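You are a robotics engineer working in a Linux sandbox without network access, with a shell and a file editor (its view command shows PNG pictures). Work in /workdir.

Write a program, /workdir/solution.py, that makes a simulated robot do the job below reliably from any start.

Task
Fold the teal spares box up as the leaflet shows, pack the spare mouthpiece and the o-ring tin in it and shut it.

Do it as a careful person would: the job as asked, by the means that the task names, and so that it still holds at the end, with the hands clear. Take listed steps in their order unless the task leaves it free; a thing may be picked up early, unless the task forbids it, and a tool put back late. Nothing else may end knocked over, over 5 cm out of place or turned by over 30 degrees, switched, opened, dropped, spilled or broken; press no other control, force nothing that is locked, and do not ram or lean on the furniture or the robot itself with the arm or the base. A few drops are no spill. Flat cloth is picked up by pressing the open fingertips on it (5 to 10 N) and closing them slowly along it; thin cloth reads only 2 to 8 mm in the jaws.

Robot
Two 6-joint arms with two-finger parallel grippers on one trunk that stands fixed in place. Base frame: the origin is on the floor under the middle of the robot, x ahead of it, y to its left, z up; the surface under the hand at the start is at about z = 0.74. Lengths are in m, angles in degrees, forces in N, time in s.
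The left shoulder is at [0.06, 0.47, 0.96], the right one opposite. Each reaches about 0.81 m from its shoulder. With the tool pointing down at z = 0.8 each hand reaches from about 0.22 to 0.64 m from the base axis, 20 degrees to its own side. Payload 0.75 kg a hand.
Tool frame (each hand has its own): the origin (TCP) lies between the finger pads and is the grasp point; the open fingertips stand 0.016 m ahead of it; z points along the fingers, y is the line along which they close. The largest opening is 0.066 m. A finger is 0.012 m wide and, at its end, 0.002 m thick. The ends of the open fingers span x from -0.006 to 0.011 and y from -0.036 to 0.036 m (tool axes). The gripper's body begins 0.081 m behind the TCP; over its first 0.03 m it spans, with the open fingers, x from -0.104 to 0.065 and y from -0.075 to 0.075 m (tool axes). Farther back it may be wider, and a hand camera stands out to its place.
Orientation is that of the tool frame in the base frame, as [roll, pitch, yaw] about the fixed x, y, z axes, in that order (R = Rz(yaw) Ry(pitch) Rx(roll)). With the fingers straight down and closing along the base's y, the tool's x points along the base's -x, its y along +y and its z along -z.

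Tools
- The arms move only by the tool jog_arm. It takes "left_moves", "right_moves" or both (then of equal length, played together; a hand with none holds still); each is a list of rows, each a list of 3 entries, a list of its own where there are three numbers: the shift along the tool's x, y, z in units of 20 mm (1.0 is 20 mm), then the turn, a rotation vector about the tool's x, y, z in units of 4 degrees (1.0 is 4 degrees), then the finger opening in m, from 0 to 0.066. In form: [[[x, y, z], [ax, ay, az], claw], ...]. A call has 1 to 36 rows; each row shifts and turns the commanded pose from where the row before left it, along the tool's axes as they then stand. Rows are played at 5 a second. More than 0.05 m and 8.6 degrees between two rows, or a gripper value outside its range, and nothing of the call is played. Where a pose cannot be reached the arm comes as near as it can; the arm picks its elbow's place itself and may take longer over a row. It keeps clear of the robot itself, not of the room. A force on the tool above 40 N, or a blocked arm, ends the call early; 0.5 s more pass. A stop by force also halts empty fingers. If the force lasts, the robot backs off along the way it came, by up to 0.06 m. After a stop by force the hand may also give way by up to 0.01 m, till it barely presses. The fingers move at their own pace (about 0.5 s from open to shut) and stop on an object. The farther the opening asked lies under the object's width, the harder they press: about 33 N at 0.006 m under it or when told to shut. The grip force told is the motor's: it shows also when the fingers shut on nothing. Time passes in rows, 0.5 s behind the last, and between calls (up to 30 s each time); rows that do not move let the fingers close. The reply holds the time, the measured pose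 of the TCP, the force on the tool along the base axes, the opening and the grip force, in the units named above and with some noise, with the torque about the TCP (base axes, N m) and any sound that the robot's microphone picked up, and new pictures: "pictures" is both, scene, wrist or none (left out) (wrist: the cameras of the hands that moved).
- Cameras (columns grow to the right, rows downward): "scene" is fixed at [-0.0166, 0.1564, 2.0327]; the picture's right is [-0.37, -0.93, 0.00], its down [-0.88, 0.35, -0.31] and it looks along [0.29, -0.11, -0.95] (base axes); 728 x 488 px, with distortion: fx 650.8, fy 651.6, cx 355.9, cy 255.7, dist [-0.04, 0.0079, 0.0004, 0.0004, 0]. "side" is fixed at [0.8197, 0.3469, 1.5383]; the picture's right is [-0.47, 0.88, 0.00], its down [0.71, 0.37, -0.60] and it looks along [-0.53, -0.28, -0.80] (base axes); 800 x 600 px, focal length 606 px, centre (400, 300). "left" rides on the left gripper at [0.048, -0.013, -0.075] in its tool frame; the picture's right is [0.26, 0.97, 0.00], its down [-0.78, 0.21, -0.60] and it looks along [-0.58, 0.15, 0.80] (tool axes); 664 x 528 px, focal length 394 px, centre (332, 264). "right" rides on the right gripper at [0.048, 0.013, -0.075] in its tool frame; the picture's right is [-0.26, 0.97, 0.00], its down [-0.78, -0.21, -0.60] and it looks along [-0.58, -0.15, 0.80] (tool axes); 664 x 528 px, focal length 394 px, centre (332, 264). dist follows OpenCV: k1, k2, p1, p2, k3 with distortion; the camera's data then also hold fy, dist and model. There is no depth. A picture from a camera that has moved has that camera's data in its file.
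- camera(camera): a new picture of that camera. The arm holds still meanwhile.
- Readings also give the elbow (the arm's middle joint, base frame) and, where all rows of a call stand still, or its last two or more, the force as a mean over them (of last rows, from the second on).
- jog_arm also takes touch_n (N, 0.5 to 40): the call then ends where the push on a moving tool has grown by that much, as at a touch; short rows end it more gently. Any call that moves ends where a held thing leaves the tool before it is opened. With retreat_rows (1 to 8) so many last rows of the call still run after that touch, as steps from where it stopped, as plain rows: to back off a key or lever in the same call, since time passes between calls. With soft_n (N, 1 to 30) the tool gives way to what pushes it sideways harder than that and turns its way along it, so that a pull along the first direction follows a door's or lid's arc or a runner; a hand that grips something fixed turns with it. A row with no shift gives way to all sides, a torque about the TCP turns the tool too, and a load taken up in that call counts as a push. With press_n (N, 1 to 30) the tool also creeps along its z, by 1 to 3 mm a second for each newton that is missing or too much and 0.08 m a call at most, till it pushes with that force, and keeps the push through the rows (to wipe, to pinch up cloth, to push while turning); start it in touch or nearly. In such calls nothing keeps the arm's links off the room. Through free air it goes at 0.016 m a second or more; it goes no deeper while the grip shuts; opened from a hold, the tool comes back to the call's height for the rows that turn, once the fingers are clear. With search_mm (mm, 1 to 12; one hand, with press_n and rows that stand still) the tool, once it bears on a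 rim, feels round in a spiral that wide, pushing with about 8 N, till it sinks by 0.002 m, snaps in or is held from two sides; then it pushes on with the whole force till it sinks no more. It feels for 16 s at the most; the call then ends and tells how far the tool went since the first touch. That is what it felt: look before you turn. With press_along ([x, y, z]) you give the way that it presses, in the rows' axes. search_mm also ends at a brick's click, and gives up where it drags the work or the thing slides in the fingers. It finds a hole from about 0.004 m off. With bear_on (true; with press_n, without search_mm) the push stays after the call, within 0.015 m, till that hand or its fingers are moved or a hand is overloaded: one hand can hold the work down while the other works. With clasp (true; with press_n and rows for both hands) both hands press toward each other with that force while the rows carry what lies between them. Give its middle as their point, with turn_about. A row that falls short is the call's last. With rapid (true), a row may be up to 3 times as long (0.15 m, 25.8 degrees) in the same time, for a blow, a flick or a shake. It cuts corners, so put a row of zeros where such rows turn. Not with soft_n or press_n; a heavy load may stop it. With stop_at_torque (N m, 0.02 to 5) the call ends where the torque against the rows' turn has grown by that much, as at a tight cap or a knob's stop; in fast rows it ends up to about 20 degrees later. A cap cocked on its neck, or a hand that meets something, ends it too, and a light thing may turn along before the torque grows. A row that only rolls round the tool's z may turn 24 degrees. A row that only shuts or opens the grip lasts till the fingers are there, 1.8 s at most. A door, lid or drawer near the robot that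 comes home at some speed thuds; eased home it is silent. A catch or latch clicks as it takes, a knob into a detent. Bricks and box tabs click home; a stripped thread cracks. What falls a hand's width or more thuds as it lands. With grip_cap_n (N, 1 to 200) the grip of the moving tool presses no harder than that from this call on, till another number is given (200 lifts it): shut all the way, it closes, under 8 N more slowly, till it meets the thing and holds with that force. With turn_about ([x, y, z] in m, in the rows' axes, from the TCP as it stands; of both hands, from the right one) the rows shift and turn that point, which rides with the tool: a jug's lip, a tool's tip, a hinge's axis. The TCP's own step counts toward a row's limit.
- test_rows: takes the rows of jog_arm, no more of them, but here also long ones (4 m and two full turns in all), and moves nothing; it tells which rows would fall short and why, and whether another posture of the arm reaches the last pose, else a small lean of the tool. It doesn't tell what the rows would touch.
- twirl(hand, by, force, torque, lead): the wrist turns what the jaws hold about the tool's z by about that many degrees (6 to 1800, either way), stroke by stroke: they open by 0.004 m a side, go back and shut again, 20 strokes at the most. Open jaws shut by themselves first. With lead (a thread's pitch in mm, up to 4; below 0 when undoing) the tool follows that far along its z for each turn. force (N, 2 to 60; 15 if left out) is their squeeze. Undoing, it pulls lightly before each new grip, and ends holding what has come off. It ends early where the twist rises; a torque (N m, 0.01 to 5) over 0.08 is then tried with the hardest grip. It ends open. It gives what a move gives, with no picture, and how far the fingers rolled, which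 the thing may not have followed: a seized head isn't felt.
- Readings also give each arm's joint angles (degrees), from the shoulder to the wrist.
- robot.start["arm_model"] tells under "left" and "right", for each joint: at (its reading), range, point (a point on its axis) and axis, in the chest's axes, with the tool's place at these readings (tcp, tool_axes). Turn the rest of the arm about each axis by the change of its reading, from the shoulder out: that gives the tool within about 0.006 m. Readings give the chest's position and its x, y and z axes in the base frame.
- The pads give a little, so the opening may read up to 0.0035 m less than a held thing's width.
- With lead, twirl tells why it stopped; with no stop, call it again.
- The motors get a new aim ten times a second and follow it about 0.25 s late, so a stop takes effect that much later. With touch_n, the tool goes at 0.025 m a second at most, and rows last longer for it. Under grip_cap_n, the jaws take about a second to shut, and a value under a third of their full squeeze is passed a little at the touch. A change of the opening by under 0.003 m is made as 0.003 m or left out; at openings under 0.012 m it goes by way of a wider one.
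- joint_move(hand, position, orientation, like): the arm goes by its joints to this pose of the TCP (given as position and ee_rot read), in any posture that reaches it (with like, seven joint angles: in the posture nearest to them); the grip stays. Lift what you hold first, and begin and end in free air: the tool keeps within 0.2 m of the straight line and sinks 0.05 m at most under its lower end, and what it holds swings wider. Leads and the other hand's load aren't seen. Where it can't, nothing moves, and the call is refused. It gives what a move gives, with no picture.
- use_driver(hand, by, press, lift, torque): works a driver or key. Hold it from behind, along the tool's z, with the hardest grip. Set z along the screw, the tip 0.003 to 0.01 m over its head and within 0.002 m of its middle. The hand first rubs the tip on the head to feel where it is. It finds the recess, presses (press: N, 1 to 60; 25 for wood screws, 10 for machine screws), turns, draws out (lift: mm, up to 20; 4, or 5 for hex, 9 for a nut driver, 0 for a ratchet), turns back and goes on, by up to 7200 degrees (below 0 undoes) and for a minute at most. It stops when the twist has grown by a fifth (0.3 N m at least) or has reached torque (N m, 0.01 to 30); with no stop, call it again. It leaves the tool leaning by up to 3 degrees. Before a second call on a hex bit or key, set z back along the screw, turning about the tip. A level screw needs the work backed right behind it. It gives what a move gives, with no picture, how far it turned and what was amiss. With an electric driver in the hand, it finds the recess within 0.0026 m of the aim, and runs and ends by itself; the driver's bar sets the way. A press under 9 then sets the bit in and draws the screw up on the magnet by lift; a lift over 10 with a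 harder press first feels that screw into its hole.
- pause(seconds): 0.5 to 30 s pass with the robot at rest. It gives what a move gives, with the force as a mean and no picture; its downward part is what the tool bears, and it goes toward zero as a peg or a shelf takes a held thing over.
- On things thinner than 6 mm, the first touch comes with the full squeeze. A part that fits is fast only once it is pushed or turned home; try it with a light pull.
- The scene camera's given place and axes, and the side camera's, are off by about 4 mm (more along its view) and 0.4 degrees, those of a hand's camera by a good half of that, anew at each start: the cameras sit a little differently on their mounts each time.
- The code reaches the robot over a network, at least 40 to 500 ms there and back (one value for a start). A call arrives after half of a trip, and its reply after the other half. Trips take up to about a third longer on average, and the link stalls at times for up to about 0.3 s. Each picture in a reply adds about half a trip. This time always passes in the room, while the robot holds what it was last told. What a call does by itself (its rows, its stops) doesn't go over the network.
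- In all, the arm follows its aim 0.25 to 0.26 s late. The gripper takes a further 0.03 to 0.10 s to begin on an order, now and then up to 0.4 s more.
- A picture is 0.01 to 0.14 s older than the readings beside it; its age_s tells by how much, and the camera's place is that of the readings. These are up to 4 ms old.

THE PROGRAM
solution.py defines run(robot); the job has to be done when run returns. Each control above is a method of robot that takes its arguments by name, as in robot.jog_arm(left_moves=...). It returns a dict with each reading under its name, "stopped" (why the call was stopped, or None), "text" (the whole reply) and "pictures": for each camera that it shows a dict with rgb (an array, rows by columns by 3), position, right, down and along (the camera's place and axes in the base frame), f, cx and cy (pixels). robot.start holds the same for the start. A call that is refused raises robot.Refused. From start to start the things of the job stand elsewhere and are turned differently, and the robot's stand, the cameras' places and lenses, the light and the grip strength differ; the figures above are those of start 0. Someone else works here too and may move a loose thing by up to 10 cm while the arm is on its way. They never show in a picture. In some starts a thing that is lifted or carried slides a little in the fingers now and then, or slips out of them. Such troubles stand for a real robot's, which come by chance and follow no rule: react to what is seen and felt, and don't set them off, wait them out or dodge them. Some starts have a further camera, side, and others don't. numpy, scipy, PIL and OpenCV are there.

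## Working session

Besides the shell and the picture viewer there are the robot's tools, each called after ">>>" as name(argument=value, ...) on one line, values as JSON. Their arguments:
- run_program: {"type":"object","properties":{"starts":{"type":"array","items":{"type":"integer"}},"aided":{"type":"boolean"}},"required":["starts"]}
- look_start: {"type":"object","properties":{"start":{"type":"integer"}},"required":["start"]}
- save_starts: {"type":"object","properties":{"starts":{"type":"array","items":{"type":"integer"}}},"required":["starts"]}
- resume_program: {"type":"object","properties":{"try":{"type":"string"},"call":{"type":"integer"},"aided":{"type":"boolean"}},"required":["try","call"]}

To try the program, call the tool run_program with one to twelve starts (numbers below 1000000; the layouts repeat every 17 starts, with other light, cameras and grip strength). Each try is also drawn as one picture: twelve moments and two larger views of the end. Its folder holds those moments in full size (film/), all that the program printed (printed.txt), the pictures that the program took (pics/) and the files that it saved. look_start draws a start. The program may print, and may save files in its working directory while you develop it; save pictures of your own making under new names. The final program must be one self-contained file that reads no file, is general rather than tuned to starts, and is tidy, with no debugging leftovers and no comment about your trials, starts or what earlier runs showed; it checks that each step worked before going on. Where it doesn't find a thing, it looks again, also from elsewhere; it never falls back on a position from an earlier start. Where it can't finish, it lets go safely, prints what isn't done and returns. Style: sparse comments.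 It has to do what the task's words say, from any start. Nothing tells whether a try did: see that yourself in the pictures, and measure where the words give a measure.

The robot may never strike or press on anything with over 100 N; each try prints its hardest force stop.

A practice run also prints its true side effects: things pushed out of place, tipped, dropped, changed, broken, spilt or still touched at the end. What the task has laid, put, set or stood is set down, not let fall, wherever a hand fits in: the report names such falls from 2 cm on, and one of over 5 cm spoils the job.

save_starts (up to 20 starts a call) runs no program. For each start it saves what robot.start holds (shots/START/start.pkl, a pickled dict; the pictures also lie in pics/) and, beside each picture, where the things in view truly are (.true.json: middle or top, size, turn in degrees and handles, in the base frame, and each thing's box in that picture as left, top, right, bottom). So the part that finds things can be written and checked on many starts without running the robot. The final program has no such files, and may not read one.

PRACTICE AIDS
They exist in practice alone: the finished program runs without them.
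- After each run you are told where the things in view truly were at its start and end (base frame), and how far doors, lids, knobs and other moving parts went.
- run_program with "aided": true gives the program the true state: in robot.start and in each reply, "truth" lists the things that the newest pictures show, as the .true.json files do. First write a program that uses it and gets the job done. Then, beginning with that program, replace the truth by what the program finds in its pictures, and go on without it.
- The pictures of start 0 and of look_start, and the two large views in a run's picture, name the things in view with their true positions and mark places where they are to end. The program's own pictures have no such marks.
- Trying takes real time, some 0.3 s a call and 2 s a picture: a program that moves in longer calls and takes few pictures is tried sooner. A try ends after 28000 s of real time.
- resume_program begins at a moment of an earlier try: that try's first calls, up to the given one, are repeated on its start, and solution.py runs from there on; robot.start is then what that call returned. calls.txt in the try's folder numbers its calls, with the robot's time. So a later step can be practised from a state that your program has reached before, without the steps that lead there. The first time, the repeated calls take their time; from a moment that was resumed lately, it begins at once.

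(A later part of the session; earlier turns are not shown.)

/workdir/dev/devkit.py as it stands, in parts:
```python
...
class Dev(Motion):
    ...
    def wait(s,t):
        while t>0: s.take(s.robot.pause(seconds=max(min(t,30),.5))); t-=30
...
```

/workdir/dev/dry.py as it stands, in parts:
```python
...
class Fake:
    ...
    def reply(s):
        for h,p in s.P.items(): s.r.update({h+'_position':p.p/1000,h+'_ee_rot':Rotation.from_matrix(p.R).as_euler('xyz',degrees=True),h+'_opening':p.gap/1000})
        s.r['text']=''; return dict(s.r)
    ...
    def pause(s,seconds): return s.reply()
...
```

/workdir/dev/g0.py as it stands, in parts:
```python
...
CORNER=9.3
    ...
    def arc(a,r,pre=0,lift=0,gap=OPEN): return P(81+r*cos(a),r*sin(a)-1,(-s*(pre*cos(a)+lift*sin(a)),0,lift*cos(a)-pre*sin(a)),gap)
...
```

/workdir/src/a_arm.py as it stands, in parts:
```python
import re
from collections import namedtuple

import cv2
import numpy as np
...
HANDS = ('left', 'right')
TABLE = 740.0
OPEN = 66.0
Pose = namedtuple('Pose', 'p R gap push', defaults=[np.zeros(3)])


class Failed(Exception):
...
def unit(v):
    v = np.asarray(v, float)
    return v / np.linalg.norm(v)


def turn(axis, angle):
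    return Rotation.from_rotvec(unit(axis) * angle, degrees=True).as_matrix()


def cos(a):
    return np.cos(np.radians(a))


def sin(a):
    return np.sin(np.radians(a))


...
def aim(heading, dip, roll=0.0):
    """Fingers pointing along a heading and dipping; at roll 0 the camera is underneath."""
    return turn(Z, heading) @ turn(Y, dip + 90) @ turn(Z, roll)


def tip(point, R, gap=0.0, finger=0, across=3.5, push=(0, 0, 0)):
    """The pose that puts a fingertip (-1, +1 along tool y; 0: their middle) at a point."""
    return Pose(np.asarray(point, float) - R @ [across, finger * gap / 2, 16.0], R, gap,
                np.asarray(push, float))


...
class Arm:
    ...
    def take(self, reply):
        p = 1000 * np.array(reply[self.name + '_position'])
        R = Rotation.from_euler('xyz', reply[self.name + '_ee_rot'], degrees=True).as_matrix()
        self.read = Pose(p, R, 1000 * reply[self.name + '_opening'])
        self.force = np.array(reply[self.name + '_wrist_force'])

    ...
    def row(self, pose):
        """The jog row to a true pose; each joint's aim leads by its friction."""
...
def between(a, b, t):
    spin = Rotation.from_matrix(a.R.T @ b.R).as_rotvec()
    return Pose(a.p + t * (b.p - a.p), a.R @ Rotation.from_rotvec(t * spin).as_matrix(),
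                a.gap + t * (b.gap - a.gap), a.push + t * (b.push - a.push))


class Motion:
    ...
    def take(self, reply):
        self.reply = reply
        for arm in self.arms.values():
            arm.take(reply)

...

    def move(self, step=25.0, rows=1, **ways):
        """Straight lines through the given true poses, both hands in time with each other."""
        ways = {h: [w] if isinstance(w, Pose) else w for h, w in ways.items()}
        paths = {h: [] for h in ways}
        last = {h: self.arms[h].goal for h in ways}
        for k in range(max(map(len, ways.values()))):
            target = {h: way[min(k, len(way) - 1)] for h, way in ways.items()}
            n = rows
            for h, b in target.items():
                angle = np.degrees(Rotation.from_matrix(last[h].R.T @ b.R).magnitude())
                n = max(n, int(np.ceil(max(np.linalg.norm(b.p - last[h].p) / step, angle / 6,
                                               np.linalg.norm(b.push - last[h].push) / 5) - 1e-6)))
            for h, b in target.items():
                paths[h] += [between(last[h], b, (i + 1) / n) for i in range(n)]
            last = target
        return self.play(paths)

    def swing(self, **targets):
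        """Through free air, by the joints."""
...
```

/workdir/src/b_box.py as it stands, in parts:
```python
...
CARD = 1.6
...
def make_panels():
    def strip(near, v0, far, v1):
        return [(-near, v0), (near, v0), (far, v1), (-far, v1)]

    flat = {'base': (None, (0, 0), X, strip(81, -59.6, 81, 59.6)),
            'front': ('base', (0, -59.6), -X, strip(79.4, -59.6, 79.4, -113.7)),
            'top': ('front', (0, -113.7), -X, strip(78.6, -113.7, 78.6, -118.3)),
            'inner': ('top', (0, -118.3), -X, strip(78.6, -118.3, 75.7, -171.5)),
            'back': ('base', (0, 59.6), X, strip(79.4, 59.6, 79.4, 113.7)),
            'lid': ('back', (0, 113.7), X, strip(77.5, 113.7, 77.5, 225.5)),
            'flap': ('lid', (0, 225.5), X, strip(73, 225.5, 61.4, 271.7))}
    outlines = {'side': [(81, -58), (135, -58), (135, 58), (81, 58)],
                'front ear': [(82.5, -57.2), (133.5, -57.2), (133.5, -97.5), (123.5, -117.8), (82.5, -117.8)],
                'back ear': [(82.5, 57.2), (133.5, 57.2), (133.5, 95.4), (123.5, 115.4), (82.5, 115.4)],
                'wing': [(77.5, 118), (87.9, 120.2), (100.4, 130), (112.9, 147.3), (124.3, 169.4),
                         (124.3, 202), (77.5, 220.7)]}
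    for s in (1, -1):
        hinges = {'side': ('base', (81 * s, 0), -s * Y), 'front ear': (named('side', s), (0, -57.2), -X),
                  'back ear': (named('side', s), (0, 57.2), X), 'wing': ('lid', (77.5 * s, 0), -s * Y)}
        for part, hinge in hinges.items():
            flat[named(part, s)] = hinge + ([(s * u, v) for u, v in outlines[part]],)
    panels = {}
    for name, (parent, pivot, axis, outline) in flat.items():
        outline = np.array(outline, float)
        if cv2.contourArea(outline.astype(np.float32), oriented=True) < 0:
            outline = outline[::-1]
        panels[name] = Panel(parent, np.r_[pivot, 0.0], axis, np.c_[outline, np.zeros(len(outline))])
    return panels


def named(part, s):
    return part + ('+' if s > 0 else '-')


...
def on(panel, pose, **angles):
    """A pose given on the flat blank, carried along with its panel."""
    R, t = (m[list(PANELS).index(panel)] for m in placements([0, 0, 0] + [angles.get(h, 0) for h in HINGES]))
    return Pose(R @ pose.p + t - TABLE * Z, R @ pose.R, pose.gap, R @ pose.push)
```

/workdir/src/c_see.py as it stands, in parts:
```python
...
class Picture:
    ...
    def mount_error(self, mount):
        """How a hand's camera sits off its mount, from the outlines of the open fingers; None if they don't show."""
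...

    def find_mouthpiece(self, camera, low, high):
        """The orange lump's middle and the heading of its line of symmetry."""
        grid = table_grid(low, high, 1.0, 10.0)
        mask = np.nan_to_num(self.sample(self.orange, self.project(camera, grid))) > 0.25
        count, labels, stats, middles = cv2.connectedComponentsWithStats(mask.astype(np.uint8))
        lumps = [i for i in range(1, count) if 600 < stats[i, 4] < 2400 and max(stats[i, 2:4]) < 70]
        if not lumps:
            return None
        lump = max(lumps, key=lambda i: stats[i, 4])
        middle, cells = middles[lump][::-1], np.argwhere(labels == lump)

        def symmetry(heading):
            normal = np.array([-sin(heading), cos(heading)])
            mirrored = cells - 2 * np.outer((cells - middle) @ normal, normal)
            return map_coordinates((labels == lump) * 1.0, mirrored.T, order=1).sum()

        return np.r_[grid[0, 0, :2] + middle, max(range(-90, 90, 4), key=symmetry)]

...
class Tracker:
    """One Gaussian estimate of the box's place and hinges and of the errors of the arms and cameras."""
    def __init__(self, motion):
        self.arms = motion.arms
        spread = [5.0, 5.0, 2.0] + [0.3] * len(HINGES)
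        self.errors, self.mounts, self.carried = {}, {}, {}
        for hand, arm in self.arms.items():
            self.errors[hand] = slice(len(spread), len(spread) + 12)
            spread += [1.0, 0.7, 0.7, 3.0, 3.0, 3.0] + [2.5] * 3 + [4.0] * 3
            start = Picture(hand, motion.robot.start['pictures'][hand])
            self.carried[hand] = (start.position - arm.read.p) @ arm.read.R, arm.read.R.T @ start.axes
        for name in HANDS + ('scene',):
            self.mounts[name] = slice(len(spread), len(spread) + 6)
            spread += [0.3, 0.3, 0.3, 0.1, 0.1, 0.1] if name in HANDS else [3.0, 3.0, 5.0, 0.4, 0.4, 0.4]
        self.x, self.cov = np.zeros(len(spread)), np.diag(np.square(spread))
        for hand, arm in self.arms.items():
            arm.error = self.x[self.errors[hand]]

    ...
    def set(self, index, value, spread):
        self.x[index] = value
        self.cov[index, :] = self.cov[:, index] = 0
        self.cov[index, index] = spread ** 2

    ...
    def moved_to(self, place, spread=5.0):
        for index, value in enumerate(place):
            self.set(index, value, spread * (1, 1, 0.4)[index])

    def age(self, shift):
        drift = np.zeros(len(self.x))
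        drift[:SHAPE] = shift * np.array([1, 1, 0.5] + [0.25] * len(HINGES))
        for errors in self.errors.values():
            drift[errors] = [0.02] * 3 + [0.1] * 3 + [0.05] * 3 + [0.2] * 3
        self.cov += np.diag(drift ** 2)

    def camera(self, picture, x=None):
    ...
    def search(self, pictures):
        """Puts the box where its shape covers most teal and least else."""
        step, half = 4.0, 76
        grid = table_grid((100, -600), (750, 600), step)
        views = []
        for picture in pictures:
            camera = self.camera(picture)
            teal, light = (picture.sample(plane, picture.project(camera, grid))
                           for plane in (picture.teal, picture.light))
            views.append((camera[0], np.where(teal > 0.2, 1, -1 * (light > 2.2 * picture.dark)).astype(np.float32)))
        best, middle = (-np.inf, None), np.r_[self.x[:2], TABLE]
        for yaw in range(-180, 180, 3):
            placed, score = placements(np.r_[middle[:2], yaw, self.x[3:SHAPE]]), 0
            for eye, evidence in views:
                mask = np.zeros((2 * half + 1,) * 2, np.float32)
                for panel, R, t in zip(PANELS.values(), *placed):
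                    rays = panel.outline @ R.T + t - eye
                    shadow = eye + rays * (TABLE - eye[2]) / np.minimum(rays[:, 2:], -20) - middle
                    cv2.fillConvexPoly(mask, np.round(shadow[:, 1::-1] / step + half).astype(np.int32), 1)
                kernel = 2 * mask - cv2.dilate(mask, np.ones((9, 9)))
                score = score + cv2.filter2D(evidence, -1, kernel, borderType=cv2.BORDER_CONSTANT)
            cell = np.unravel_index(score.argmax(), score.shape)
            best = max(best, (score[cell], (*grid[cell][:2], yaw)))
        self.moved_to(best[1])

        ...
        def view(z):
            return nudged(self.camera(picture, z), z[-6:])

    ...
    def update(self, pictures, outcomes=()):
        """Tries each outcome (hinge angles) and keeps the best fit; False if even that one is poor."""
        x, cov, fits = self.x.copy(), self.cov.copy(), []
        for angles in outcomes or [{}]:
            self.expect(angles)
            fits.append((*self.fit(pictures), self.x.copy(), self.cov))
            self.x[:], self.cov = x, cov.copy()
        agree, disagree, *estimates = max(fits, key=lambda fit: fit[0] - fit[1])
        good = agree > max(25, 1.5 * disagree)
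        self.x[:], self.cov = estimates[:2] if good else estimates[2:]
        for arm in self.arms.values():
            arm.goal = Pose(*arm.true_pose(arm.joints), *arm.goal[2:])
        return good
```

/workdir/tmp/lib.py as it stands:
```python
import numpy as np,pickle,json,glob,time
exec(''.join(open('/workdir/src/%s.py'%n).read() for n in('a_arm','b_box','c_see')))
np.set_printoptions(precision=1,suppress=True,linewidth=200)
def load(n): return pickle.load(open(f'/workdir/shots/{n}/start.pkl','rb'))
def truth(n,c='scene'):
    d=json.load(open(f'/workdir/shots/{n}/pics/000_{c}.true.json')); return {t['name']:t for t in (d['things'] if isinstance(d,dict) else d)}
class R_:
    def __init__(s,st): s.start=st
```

View /workdir/tmp/a.png

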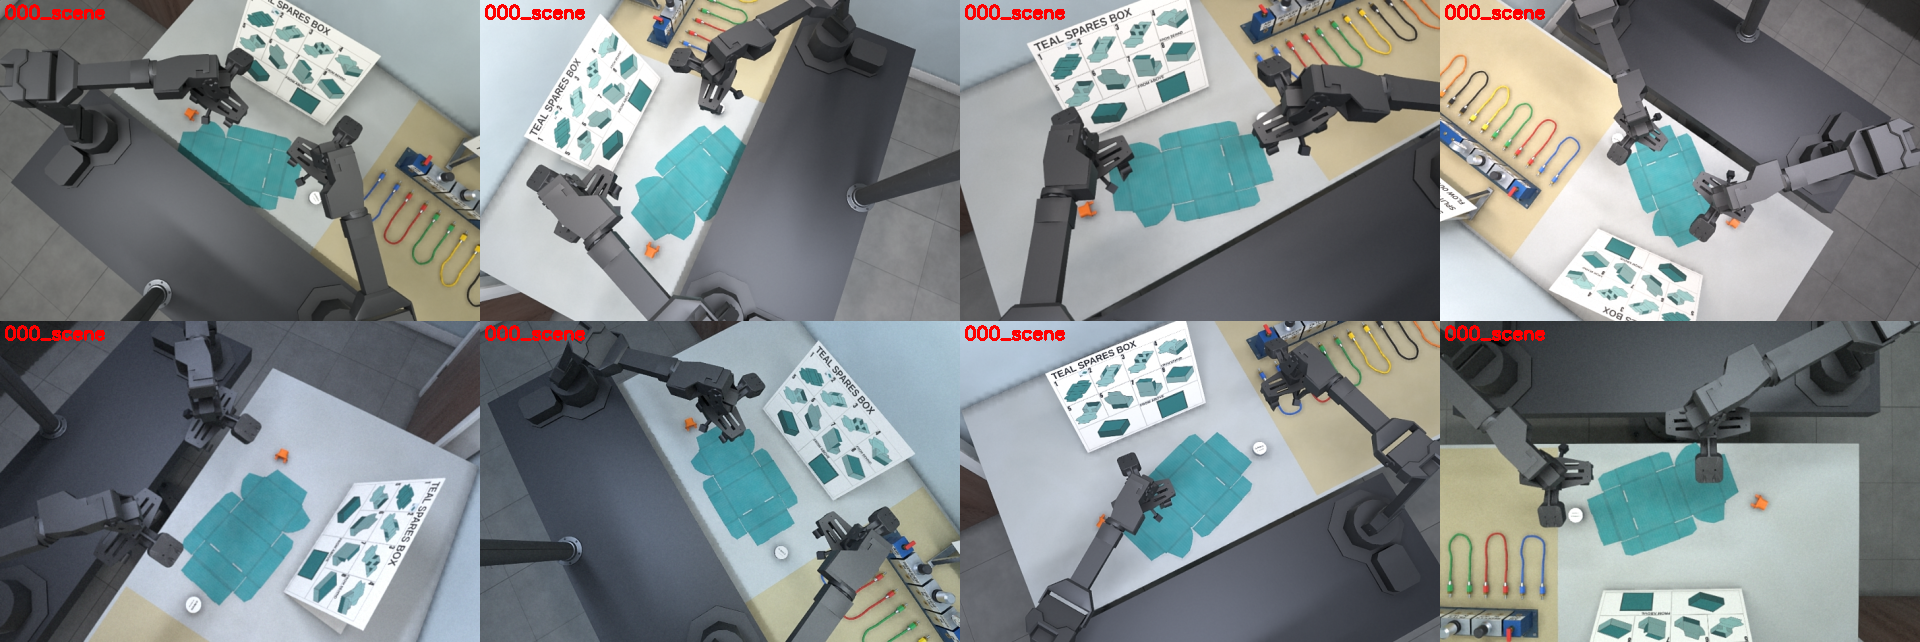

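```bash
cd /workdir; python3 - <<'E'
exec(open('/workdir/tmp/lib.py').read())
e2=lambda a:np.array([0,-cos(a),sin(a)])
U=lambda f,be,r:np.array([0,-59.6,.8])+54.1*e2(f)+4.6*e2(f+be/2)+r*e2(f+be)-1.2*e2(f+be+90)
for f,be,r,rl in((87,70,40,42),(88,90,37,41),(89,110,35,38)):
    u=U(f,be,r); l=np.array([0,-59.6,.8])+rl*e2(f)-1.2*e2(f+90); d=u-l; print(u,np.degrees(np.arctan2(d[1],d[2])),np.linalg.norm(d))
print(load(0)['arm_model']['left']['range'])
E
cat > src/d_bench.py <<'E'


# ---------------------------------------------------------------- moving and looking round the box

def shifted(pose, shift, gap=None):
    return Pose(pose.p + shift, pose.R, pose.gap if gap is None else gap)


def from_above(point, heading, gap):
    return tip(point, aim(heading, 90), gap)


class Bench(Motion):
    """Poses are given in the frame of the box, as far as it is known."""

    def __init__(self, robot):
        super().__init__(robot)
        self.box = Tracker(self)
        self.items = {}

    def world(self, pose, place=None):
        x, y, yaw = self.box.place if place is None else place
        Q = turn(Z, yaw)
        return Pose(Q @ pose.p + [x, y, TABLE], Q @ pose.R, pose.gap, Q @ pose.push)

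    def go(self, step=25.0, rows=1, **ways):
        self.move(step, rows, **{h: [self.world(p) for p in ([w] if isinstance(w, Pose) else w)]
                                 for h, w in ways.items()})

    def fly(self, **poses):
        self.swing(**{h: self.world(p) for h, p in poses.items()})

    def rise(self, *hands, height=105):
        """Takes the push off the hands and lifts them straight up, above the box's walls."""
        goals = {h: self.arms[h].goal for h in hands}
        self.move(**{h: [shifted(p, 0), shifted(p, max(TABLE + height - p.p[2], 0) * Z)] for h, p in goals.items()})

    def approach(self, **poses):
        """Comes to the poses from above and looks once more before anything is touched."""
        self.rise(*poses)
        self.fly(**{h: shifted(p, max(105 - p.p[2], 0) * Z) for h, p in poses.items()})
        self.go(**poses)
        self.check(*(h for h, p in poses.items() if p.gap > 0))

    def hold_down(self, hand, pose):
        self.go(**{hand: shifted(pose, 4 * Z)})
        self.go(4, **{hand: [shifted(pose, 0), pose]})

    def let_go(self):
        """Opens both hands a little and takes them up and away from the box."""
        for hand, arm in self.arms.items():
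            self.move(**{hand: shifted(arm.goal, 0)})
            self.grip(hand, min(max(arm.read.gap, arm.goal.gap) + 22, OPEN))
            self.move(**{hand: shifted(arm.goal, (20 * Z - 45 * arm.goal.R[:, 2]) * (arm.goal.p[2] < TABLE + 200))})
        self.rise(*HANDS, height=200)

    def stand_back(self):
        """Leaves the fixed camera a free view."""
        self.rise(*HANDS, height=220)
        self.swing(**{h: tip([360, 470 * arm.side, 1000], aim(0, 70), OPEN) for h, arm in self.arms.items()})

    def watch(self):
        """Both hands' cameras look at the box from their sides."""
        self.rise(*HANDS, height=130)
        heights = {'left': 140 + 2.5 * min(self.box['back'], 30), 'right': 140}
        self.fly(**{h: tip([0, arm.side * heights[h], heights[h]], aim(-90 * arm.side, 62), OPEN)
                    for h, arm in self.arms.items()})

    def picture(self, camera):
        return Picture(camera, self.robot.camera(camera=camera)['pictures'][camera])

    def look(self, *hands, outcomes=()):
        """Brings the estimate up to date; if the pictures don't fit it, the box is sought anew."""
        pictures = [self.picture(camera) for camera in hands + ('scene',)]
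        self.box.age(3.0)
        if not self.box.update(pictures, outcomes):
            self.box.search(pictures[-1:])
            if not self.box.update(pictures, outcomes):
                raise Failed('the box was not recognised')

    def check(self, *hands):
        before = self.box.place
        self.look(*hands)
        if (abs(self.box.place - before) > [20, 20, 8]).any():
            raise Failed('the box has moved')

    def survey(self, count=4):
        """Views of the flat blank from several sides tell how each arm truly stands."""
        views = [([0, 70, 140], 62, 0), ([30, 40, 80], 80, 90), ([-40, 30, 70], 50, -10), ([0, 70, 90], 42, 90)]
        self.watch()
        for hand, arm in self.arms.items():
            middle = np.r_[np.clip(self.box.place[:2], [340, -60], [400, 60]), TABLE]
            for point, dip, roll in views[:count] + views[:1]:
                R = aim(-90 * arm.side, dip, -roll * arm.side)
                self.swing(**{hand: tip(middle + np.multiply(point, [1, arm.side, 1]), R, OPEN)})
                self.look(hand)
            self.watch()

    def spot(self, item, camera, near=None):
        picture = self.picture(camera)
        window = ((220, -520), (640, 560)) if near is None else (near[:2] - 75, near[:2] + 75)
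        finder = picture.find_tin if item == 'tin' else picture.find_mouthpiece
        return finder(self.box.camera(picture), *window)

    def sightings(self, item):
        """Where it was seen last, where the fixed camera sees it, and then where the hands' cameras do."""
        yield self.items.pop(item, None)
        self.stand_back()
        yield self.spot(item, 'scene')
        for hand, arm in self.arms.items():
            for y in (380, 230, 80):
                self.stand_back()
                self.swing(**{hand: from_above([280, y * arm.side, TABLE + 230], 0, OPEN)})
                yield self.spot(item, hand)

    def pick(self, item):
        """Takes the item from above; gives the hand that holds it."""
        for place in self.sightings(item):
            if place is None:
                continue
            hand = 'left' if place[1] > self.box.place[1] else 'right'
            self.rise(hand, height=220 if self.box['back'] > 15 else 120)
            for height in (130, 70):
                # The jaws close across the mouthpiece's tube.
                heading = place[2] % 180 - 180 * (hand == 'left') if item == 'mouthpiece' else 0
                self.swing(**{hand: from_above([*place[:2], TABLE + height], heading, OPEN)})
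                place = self.spot(item, hand, place)
                if place is None:
                    break
            else:
                self.items[item] = place
                grasp = from_above([*place[:2], TABLE + 3], heading, OPEN)
                self.move(12, **{hand: [shifted(grasp, 35 * Z), grasp]})
                if self.grip(hand, 0, 20) > 15:
                    return hand
                raise Failed('the %s was missed' % item)
        raise Failed('the %s was not found' % item)

    def carry(self, item, hand, pose, height):
        """Sets the held item down at the pose, by way of the given height, and looks where it lies."""
        arm = self.arms[hand]
        start = arm.goal
        way = [shifted(p, (TABLE + height - p.p[2]) * Z) for p in (start, between(start, pose, 0.5), pose)]
        for target in way + [shifted(pose, 15 * Z), pose]:
            self.move(15, **{hand: target})
            if arm.read.gap < 15:
                raise Failed('the %s slipped from the fingers' % item)
        self.grip(hand, min(arm.read.gap + 12, OPEN))
        self.rise(hand, height=90)
        self.grip(hand, OPEN)
        self.items[item] = self.spot(item, hand, pose.p)
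E
cat > src/e_job.py <<'E'


# ---------------------------------------------------------------- the job

HOME = np.array([345.0, -10.0, 0.0])
LID_DOWN, LID_UP = HOME - [0, 30, 0], HOME + [0, 40, 0]
FRONT_GRIP = tip([8, -57.3, 34], turn(Y, -45) @ aim(90, 91, 90), push=-6 * Z)
ITEMS = {'mouthpiece': -30, 'tin': 30}


def rising(angle):
    return np.array([0.0, cos(angle), sin(angle)])


def level_tip(side, d, w, inward=0.0, up=0.0, dip=83, gap=0.0, finger=1):
    """A fingertip (1: the lower, -1: the upper) with its edge along u, d toward that hand's side of the box."""
    return tip([0, side * d, w], aim(-90 * side, dip, -90 * side), gap, side * finger, push=(0, -side * inward, up))


def side_tip(s, d, w, inward=0.0, up=0.0, gap=OPEN):
    """The corner of the outer fingertip, d toward a side wall."""
    R = turn(Y, 7 * s) @ aim(-90 * s, 50)
    return tip([s * d, s * 40, w], R, gap, 1, CORNER, (-s * inward, 0, up))


def swept(at, hinge, radius, angle, inward, along, **more):
    """The fingertip on an arc round a hinge; it pushes toward the hinge and along the arc."""
    c, s = cos(angle), sin(angle)
    return at(hinge + radius * c, radius * s - 0.8, inward * c + along * s, along * c - inward * s, **more)


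def pressing(u, v, side, against=(0, 0), dip=50):
    return tip([u, v, CARD - 1], aim(-90 * side, dip), across=CORNER, push=(*against, -13))


def flap_grip(back, lid, flap, gap=0.0, depth=18, off=0):
    return on('flap', tip([0, 271.7 - depth, off], aim(-90, 0, -90), gap), back=back, lid=lid, flap=flap)


def flap_grips(start, end):
    return [flap_grip(*angles) for angles in np.linspace(start, end, 2 + int(max(abs(np.subtract(end, start))) / 7))]


class Job(Bench):
    def __init__(self, robot):
        super().__init__(robot)
        self.tries, self.latched, self.gripping = 0, False, False

    def until(self, what, done, act, outcomes=(), tries=3):
        """Repeats an action until the pictures show that it has worked."""
        for self.tries in range(tries):
            if done():
                return
            try:
                self.look(*act(), outcomes=[{}, *outcomes])
            except Failed as trouble:
                print('%s: %s' % (what, trouble))
                self.let_go()
                self.gripping = False
                self.watch()
                self.look(*HANDS, outcomes=[{}, *outcomes])
        if not done():
            raise Failed('could not ' + what)

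    def lies_at(self, place):
        return (abs(self.box.place - place) < [12, 12, 5]).all()

    def begin(self):
        for hand, arm in self.arms.items():
            self.place(hand, tip([360, 470 * arm.side, 1000], aim(0, 70), OPEN))
        self.box.search([self.picture('scene')])
        self.look()
        self.items = {item: self.spot(item, 'scene') for item in ITEMS}
        self.survey(2)

    def clear_way(self):
        """Sets the two spares aside if they lie where the blank or the hands will go."""
        for item, u in ITEMS.items():
            seen = self.spot(item, 'scene')
            if seen is not None:
                self.items[item] = seen

            def aside():
                return self.items.get(item) is not None and not -262 < self.items[item][1] < 300

            def move_it():
                hand = self.pick(item)
                goal = self.arms[hand].goal
                place = [360 - u, 325 if hand == 'left' else -278, goal.p[2] - 0.5]
                self.carry(item, hand, goal._replace(p=np.array(place)), 45)
                return hand,

            self.until('set the %s aside' % item, aside, move_it, tries=4)

    def drag(self, target):
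        """Slides the open blank under two fingertips."""
        def stage():
            self.watch()
            self.check(*HANDS)
            start = self.box.place
            change = (target - start) / max(1, abs(target[2] - start[2]) / 60)
            ways = {}
            for hand, arm in self.arms.items():
                offset = np.clip(370 - start[0], -40, 40) * X + turn(Z, -change[2] / 2) @ Y * 80 * arm.side
                points = [turn(Z, t * change[2]) @ offset + np.r_[(start + t * change)[:2], TABLE + CARD - 1]
                          for t in np.linspace(0, 1, 2 + int(max(abs(change) / [6, 6, 2])))]
                pushes = [-6 * Z] + [2.4 * unit(b - a) - 6 * Z for a, b in zip(points, points[1:])]
                ways[hand] = [tip(p, aim(-90 * arm.side, 62), across=CORNER, push=f) for p, f in zip(points, pushes)]
            self.swing(**{h: shifted(way[0], 85 * Z) for h, way in ways.items()})
            self.check()
            self.move(**{h: shifted(way[0], 5 * Z) for h, way in ways.items()})
            self.move(8, **{h: [shifted(way[0], 0), way[0]] for h, way in ways.items()})
            self.move(**ways)
            self.box.moved_to(start + change, 8.0)
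            self.watch()
            return HANDS

        self.until('slide the blank into reach', lambda: self.lies_at(target), stage, tries=5)

    def pry(self, hand, at, edge, lift):
        """Lands a fingertip beside a flat edge, slides it against it and lifts the edge by friction."""
        self.go(**{hand: [at(edge + 9, 15), at(edge + 5.5, 3)]})
        self.go(2, 2, **{hand: [at(edge + 4.5, 0), at(edge + 4.5, -0.5, 0, -5)]})
        self.go(2, 2, **{hand: [at(edge, -0.5, 5, -5), at(edge, -0.5, 7.5, -5)]})
        self.go(6, **{hand: lift})

    def fold_side(self, s, place):
        (hand, other), name = HANDS[::s], named('side', s)
        at, hold = partial(side_tip, s), pressing(-35 * s, 40 * s, -s, (4 * s, 0), 53)

        def get_ready(d, w):
            self.drag(place)
            self.approach(**{hand: at(d, w), other: shifted(hold, 30 * Z)})
            self.hold_down(other, hold)

        def lift_edge():
            get_ready(145, 40)
            self.pry(hand, at, 135, [swept(at, 81, 54, a, 4.5, 1 + a / 20) for a in range(0, 33, 4)])
            self.go(**{hand: [at(135, 34), at(147, 34)]})
            self.rise(other, height=50)
            return hand,

        def fold():
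            angle = self.box[name]
            top = 146 if angle < 45 else min(146 + 1.2 * (88 - angle), 160)
            way = [swept(at, 81, 42, a, 0, 2, gap=np.interp(a, [80, 110], [OPEN, 35])) for a in np.linspace(84, top, 7)]
            if angle < 45:
                get_ready(145, 40)
                self.go(**{hand: [at(143, 10), at(141, 2)]})
                way[:0] = [at(139, -0.5), at(132, -0.5, 2)] + [at(79 + 54 * cos(a), 54 * sin(a) - 11, 2, 1.5)
                                                                for a in range(22, 71, 12)]
            else:
                get_ready(115, 85)
                way[:0] = [at(115, 42)]
            self.go(**{hand: way})
            self.wait(10)
            self.go(**{hand: [swept(at, 81, 42, 115, 0, 0, gap=45), at(81, 42), at(105, 42), at(105, 85)]})
            self.rise(other)
            return hand,

        self.until('lift a side wall', lambda: self.box[name] > 2.5, lift_edge, [{name: 8}], tries=8)
        self.until('fold a side wall', lambda: self.box[name] > 84, fold, [{name: a} for a in (25, 55, 85)], tries=4)

    def fold_ear(self, s, end):
        (hand, other), name = HANDS[::end], named('back ear' if end > 0 else 'front ear', s)
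        hold = pressing(0, -140 * end, -end)

        def grip(a, gap=0.0, w=37):
            lean = 37 * cos(self.box[named('side', s)])
            return from_above([s * (81 + lean - 31 * sin(a)), end * (57.2 + 31 * cos(a)), w], s * end * (a - 90), gap)

        def fold():
            self.drag(HOME)
            self.approach(**{hand: grip(self.box[name], 36, 85), other: shifted(hold, 30 * Z)})
            angle = self.box[name]
            top = 150 if angle < 45 else min(150 + 1.2 * (89 - angle), 162)
            self.hold_down(other, hold)
            self.go(**{hand: [grip(angle, 36, 65), grip(angle, 36)]})
            self.grip(hand, 0)
            self.go(**{hand: [grip(a) for a in np.linspace(angle, top, 15)]})
            self.wait(8)
            self.go(**{hand: [grip(a) for a in np.linspace(top, 88, 7)]})
            self.grip(hand, 30)
            self.rise(*HANDS)
            return hand,

        self.until('fold an ear', lambda: self.box[name] > 84, fold, [{name: 45}, {name: 86}])

    def fold_front(self):
        at, hold = partial(level_tip, -1), pressing(0, 40, 1, dip=48)
        edge = partial(at, gap=OPEN)
        closed = {'front': 90, 'top': 89, 'inner': 91}

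        def lift_edge():
            self.drag(HOME)
            self.approach(right=edge(182, 50), left=shifted(hold, 80 * Z))
            self.hold_down('left', hold._replace(push=hold.push - 4 * Y))
            self.pry('right', edge, 171.5, [swept(edge, 116, 55.5, a, 4, 0.6 + a / 60) for a in range(0, 56, 5)])
            self.go(right=[edge(165, 52), edge(200, 60)])
            self.rise('left')
            return 'right',

        def roll():
            self.drag(HOME)
            self.approach(right=at(190, 50, dip=48), left=shifted(hold, 80 * Z))
            self.hold_down('left', hold)
            if self.box['front'] < 25:
                self.go(right=at(180, 4, dip=48))
                self.go(10, right=[at(d, w, dip=dip) for d, w, dip in (
                    (165, 3, 48), (158, 26, 44), (146, 48, 40), (128, 70, 38), (100, 85, 38), (75, 90, 38))])
                self.go(right=at(120, 75, dip=38))
            self.go(right=at(150, 40, dip=38))
            self.go(10, right=[at(125, 28, dip=37), at(100, 30, dip=35), at(82, 36.5, 1, 0.5, 32),
                               at(74, 40, 2, 0.5, 30), at(66, 42, 2.5, 0, 30)])
            self.go(rows=4, right=at(66, 42, 2.5, 0, 30, 58))
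            # The upper finger rolls the inner wall over while the lower one backs the front wall.
            self.go(6, 3, right=[at(*row, finger=-1) for row in (
                (27.7, 75.5, 1, -1, 47, 48), (23.7, 60.6, 1, -1, 63, 43), (24.6, 47.9, 1, -1, 76, 38),
                (27, 35, 0, -2, 92, 36), (34, 24, -1, -3, 95, 32), (39, 13, -2, -3, 97, 28))])
            self.go(rows=8, right=at(59, 14, 0, -1, 97))
            self.grip('right', 0)
            clicks = 0
            for force in (12, 17, 21, 25, 29):
                if clicks < 2:
                    self.go(rows=3, right=at(59, 14, 0, -force, 97))
                    clicks += self.reply['text'].count('click')
            self.go(right=at(59, 14, 0, -5, 97))
            self.grip('right', 26)
            self.go(right=at(70, 90, dip=90, gap=26), left=[pressing(0, 42, 1, dip=45)._replace(push=0 * Z),
                                                           shifted(hold, [0, 15, 90])])
            self.latched = clicks > 0
            self.watch()
            return HANDS

        self.until('lift the front wall', lambda: sum(self.box[h] for h in closed) > 8, lift_edge,
                   [{'front': 0, 'top': 10, 'inner': 8}], tries=8)
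        self.until('latch the front wall', lambda: self.latched and self.box['front'] > 84, roll,
                   [{'front': 30, 'top': 11, 'inner': 8}, {'front': 50, 'top': 50, 'inner': 50}, closed])

    def slide(self, target, **poses):
        """The right hand takes the box by its front wall and slides it; the left may go along."""
        if not self.gripping:
            self.approach(right=shifted(FRONT_GRIP, 55 * Z, 30))
            self.go(right=shifted(FRONT_GRIP, 0, 30))
            self.gripping = 3 < self.grip('right', 0) < 12
            if not self.gripping:
                raise Failed('the front wall was missed')
        if not self.lies_at(target):
            poses['right'] = FRONT_GRIP._replace(push=-Z)
            self.move(**{h: [self.world(p, place) for place in np.linspace(self.box.place, target, 10)]
                         for h, p in poses.items()})
            self.box.moved_to(target)
        self.go(right=FRONT_GRIP)

    def lid_angles(self):
        return [self.box[h] for h in ('back', 'lid', 'flap')]

    def pinch_flap(self):
        self.approach(left=flap_grip(*self.lid_angles(), 44, -35))
        self.go(left=[flap_grip(*self.lid_angles(), 44, depth) for depth in (-15, 18)])
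        self.grip('left', 0)
        return self.lid_angles()

    def leave_flap(self, *angles):
        self.grip('left', 36)
        self.go(left=flap_grip(*angles, 36, -30))
        return 'left',

    def get_under_lid(self):
        at = partial(level_tip, 1, gap=50)
        self.slide(LID_DOWN)
        self.approach(left=at(282, 60))
        if flap_grip(*self.lid_angles(), depth=-16).p[2] > 8:
            self.go(left=[at(284, 30, dip=54), at(278, 1.5, dip=54)])
            self.go(6, left=[at(262, 1.5, dip=54), at(255, 12, dip=47), at(250, 32, dip=36), at(246, 53, dip=28)])
        else:
            self.pry('left', at, 271.7, [swept(at, 113.7, r, a, push, 1, dip=dip) for a, r, push, dip in (
                (1, 158, 4, 83), (2, 158, 4, 83), (3, 158, 4, 82), (4, 157.5, 4, 80), (7, 157, 4, 70), (10, 156, 4, 57),
                (13, 155, 4, 45), (16, 153, 3, 37), (19, 149, 1.5, 31), (22, 143, 0, 28))])
        self.look('left', outcomes=[{}, {'back': 12, 'lid': 10, 'flap': 4}])
        if self.box['back'] + self.box['lid'] < 14:
            self.go(left=at(284, 58, dip=50))
            return None
        self.go(6, left=flap_grip(12, 10, 8, 30, off=13))
        self.go(rows=4, left=flap_grip(12, 10, 8))
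        return 12, 10, 8

    def raise_back(self):
        self.slide(self.box.place)
        angles = self.pinch_flap() if self.box['back'] + self.box['lid'] > 25 else self.get_under_lid()
        if angles is None:
            return 'left',
        self.go(left=flap_grips(angles, (50, 18, 0)))
        self.slide(LID_UP, left=flap_grip(50, 18, 0))
        self.go(left=flap_grips((50, 18, 0), (84, 25, -10)))
        self.wait(6)
        self.go(left=flap_grips((84, 25, -10), (54, 60, 0)))
        self.wait(6)
        self.go(left=flap_grips((54, 60, 0), (50, 28, 0)))
        return self.leave_flap(50, 28, 0)

    def fold_wing(self, s):
        name = named('wing', s)

        def grip(a, gap=0.0, out=0):
            pose = tip([s * 115.5, 191.7, 0], aim(-90 - 15 * s, 0, -90 * s), gap)
            return on(name, shifted(pose, -out * pose.R[:, 2]), back=self.box['back'], lid=self.box['lid'], **{name: a})

        def fold():
            self.slide(LID_UP)
            self.approach(left=grip(self.box[name], 44, 95))
            angle = self.box[name]
            top = 153 if angle < 45 else min(153 + 1.2 * (90 - angle), 163)
            self.go(left=[grip(angle, 44, 70), grip(angle, 44)])
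            self.grip('left', 0)
            self.go(left=[grip(a) for a in np.linspace(angle, top, 16)])
            self.wait(8)
            self.go(left=[grip(a) for a in np.linspace(top, 95, 7)])
            self.grip('left', 26)
            self.go(left=[grip(95, 26, 95), grip(95, 44, 95)])
            return 'left',

        self.until('fold a wing', lambda: self.box[name] > 84, fold, [{name: 45}, {name: 88}])

    def fold_flap(self):
        """The flap is creased only so far that it still presses on the front wall and keeps the lid shut."""
        self.slide(LID_UP)
        angles = self.pinch_flap()
        top = 108 if angles[2] < 30 else 108 + 1.2 * (60 - angles[2])
        self.go(left=flap_grips(angles, (20, 9, top)))
        self.wait(7)
        self.go(left=flap_grips((20, 9, top), (54, 12, 60)))
        self.wait(2)
        self.go(left=flap_grips((54, 12, 60), (40, 15, 62)))
        return self.leave_flap(40, 15, 62)

    def fold_lid(self):
        self.until('raise the back wall', lambda: self.box['back'] > 30 and self.box['lid'] > 15, self.raise_back,
                   [{'back': 20, 'lid': 5, 'flap': 0}, {'back': 45, 'lid': 25, 'flap': 0}], tries=8)
        for s in (1, -1):
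            self.fold_wing(s)
        self.until('fold the flap', lambda: self.box['flap'] > 50, self.fold_flap,
                   [{'back': 32, 'lid': 22, 'flap': a} for a in (30, 60)])
        self.move(left=shifted(self.arms['left'].goal, 30 * Z))
        self.slide(HOME)
        self.go(right=shifted(FRONT_GRIP, 0))
        self.grip('right', 30)
        self.gripping = False
        self.watch()
        self.look(*HANDS)

    def pack(self, item):
        def inside():
            if self.items.get(item) is None:
                return False
            u, v, _ = turn(Z, -self.box.place[2]) @ (self.items[item] - self.box.place)
            return abs(u) < 52 and -22 < v < 36

        def put_in():
            self.watch()
            self.check(*HANDS)
            hand = self.pick(item)
            pose = self.world(from_above([ITEMS[item], 3, CARD + 2.5], 0, 0))
            self.carry(item, hand, pose, 210 if hand == 'left' else 90)
            return hand,

        self.until('pack the ' + item, inside, put_in, tries=5)
        self.rise(*HANDS, height=215)

    def shut(self):
        """The left hand rolls the lid forward; the right steadies the box and steers the flap in."""
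        hinge = np.array([0, 59.7, CARD / 2])

        def lid_tips(back, lid, on_lid=0.0, on_back=0.0, off=0):
            upper = hinge + 54 * rising(back) + 30 * rising(back + lid) + (1.2 + off) * rising(back + lid - 90)
            span = upper - hinge - [0, 1.2, 41]
            dip, gap = max(np.degrees(np.arctan2(-span[1], span[2])), 22), np.linalg.norm(span)
            if back < 90:
                dip, gap = 22, np.clip(upper[2] - 38, 0, 44)
            return tip(upper, aim(-90, dip, -90), gap, -1, push=on_lid * rising(back + lid + 90) - on_back * Y)

        def right_tips(v, w, push=0 * Z):
            return tip([0, v, w], aim(90, 38), 50, push=push)

        def on_flap(lid, flap, push=0.0, radius=28, off=0):
            point = hinge + 54 * Z + 111.8 * rising(90 + lid) + radius * rising(90 + lid + flap)
            return right_tips(*(point + (2 + off) * rising(lid + flap))[1:], push * rising(180 + lid + flap))

        self.watch()
        self.fly(right=right_tips(-110, 100), left=shifted(lid_tips(*self.lid_angles()[:2]), [0, 135, 70]))
        self.check(*HANDS)
        back, lid, flap = self.lid_angles()
        start = lid_tips(back, lid, off=12)
        self.go(right=[right_tips(-80, 44), right_tips(-62.5, 44)], left=[shifted(start, 70 * Y), start])
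        self.go(left=[lid_tips(*row) for row in np.linspace((back, lid, 0), (90, 34, 1.5), 9)],
                right=right_tips(-62.5, 44, 1.5 * Y))
        self.go(left=[lid_tips(90, a, 2, 2) for a in range(36, 57, 5)], right=right_tips(-62.5, 44, 3 * Y))
        self.go(left=lid_tips(90, 56, 2), right=[right_tips(-95, 50), right_tips(-100, 95), on_flap(56, flap, off=10)])
        self.go(left=lid_tips(90, 56, 1.5, 2), right=[on_flap(56, a, (a - flap) / 13) for a in np.linspace(flap, 104, 7)])
        tuck = [(60, 105, 3.2, 26), (64, 105, 3.2, 24), (68, 104, 3.2, 22), (72, 102, 3.2, 20)]
        self.go(rows=2, left=[lid_tips(90, row[0], 2.5, 3) for row in tuck], right=[on_flap(*row) for row in tuck])
        self.go(left=lid_tips(90, 74, 3), right=[right_tips(-75, 74), right_tips(-80, 44), right_tips(-62.5, 44)])
        self.go(left=[lid_tips(90, a, 4, 2) for a in (78, 82, 86, 90)] + [lid_tips(90, 90, 8, 2)],
                right=right_tips(-62.5, 44, 2 * Y))
        self.wait(8)
        self.go(left=[shifted(lid_tips(90, 90), shift) for shift in (0, [0, 10, 8], [0, 40, 70])],
                right=[right_tips(-62.5, 44), right_tips(-70, 44), right_tips(-110, 90)])
        self.watch()
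        self.wait(5)
        return HANDS

    def steps(self):
        def sides():
            # Turned like this, the blank leaves room for a hand beside either side wall.
            place = np.array([np.clip(self.box.place[0], 335, 375), -15, 25])
            self.drag(place)
            self.survey()
            for s in (1, -1):
                self.fold_side(s, place)

        def ears():
            for end in (-1, 1):
                for s in (1, -1):
                    self.fold_ear(s, end)

        def shut():
            self.until('shut the lid', lambda: self.box['back'] + self.box['lid'] > 172, self.shut,
                       [{'back': 55, 'lid': 50, 'flap': 62}, {'back': 80, 'lid': 75, 'flap': 85},
                        {'back': 89, 'lid': 91, 'flap': 88}], tries=4)

        return [('find the box', self.begin), ('make room', self.clear_way), ('fold the side walls', sides),
                ('fold the ears', ears), ('latch the front wall', self.fold_front),
                ('fold the back wall, wings and flap', self.fold_lid),
                *(('pack the ' + item, partial(self.pack, item)) for item in ITEMS), ('shut the lid', shut)]


def run(robot):
    job = Job(robot)
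    steps = job.steps()
    try:
        while steps:
            steps[0][1]()
            del steps[0]
        print('The box is folded, packed and shut.')
    except (Failed, robot.Refused) as trouble:
        print('Stopped: %s. Not done: %s.' % (trouble, '; '.join(what for what, _ in steps)))
        try:
            job.let_go()
        except (Failed, robot.Refused) as trouble:
            print('The hands could not be taken clear: %s.' % trouble)
E
python3 - <<'E'
import re
p='/workdir/src/a_arm.py'; s=open(p).read()
s=s.replace("from collections import namedtuple\n","from collections import namedtuple\nfrom functools import partial\n")
s=s.replace("OPEN = 66.0\n","OPEN = 66.0\nCORNER = 8.7\n")
s=s.replace("""    def move(self, step=25.0""","""    def wait(self, seconds):
        self.take(self.robot.pause(seconds=seconds))

    def move(self, step=25.0""")
open(p,'w').write(s)
p='/workdir/src/c_see.py'; s=open(p).read()
s=s.replace("""        for hand, arm in self.arms.items():
            arm.error = self.x[self.errors[hand]]
""","""        self.unfitted = set(HANDS)
        for hand, arm in self.arms.items():
            arm.error = self.x[self.errors[hand]]
            self.fit_mount(Picture(hand, motion.robot.start['pictures'][hand]))

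    def fit_mount(self, picture):
        if picture.name in self.unfitted and self.arms[picture.name].read.gap > OPEN - 1:
            change = picture.mount_error(self.carried[picture.name])
            if change is not None:
                self.x[self.mounts[picture.name]] = change
                self.unfitted.remove(picture.name)
""")
s=s.replace("""        x, cov, fits = self.x.copy(), self.cov.copy(), []
""","""        for picture in pictures:
            self.fit_mount(picture)
        x, cov, fits = self.x.copy(), self.cov.copy(), []
""")
open(p,'w').write(s)
E
```

```text
[  0.  -23.6  75.5] 50.20640606091914 51.21855300194227
[  0.  -21.4  60.7] 65.05029997156485 45.01580361731981
[  0.  -23.3  47.3] 77.34235205168179 39.073761668070645
[[-175.0, 175.0], [-104.0, 70.0], [0.0, 0.0], [2.0, 178.0], [-175.0, 175.0], [-105.0, 126.0], [-175.0, 175.0]]
```

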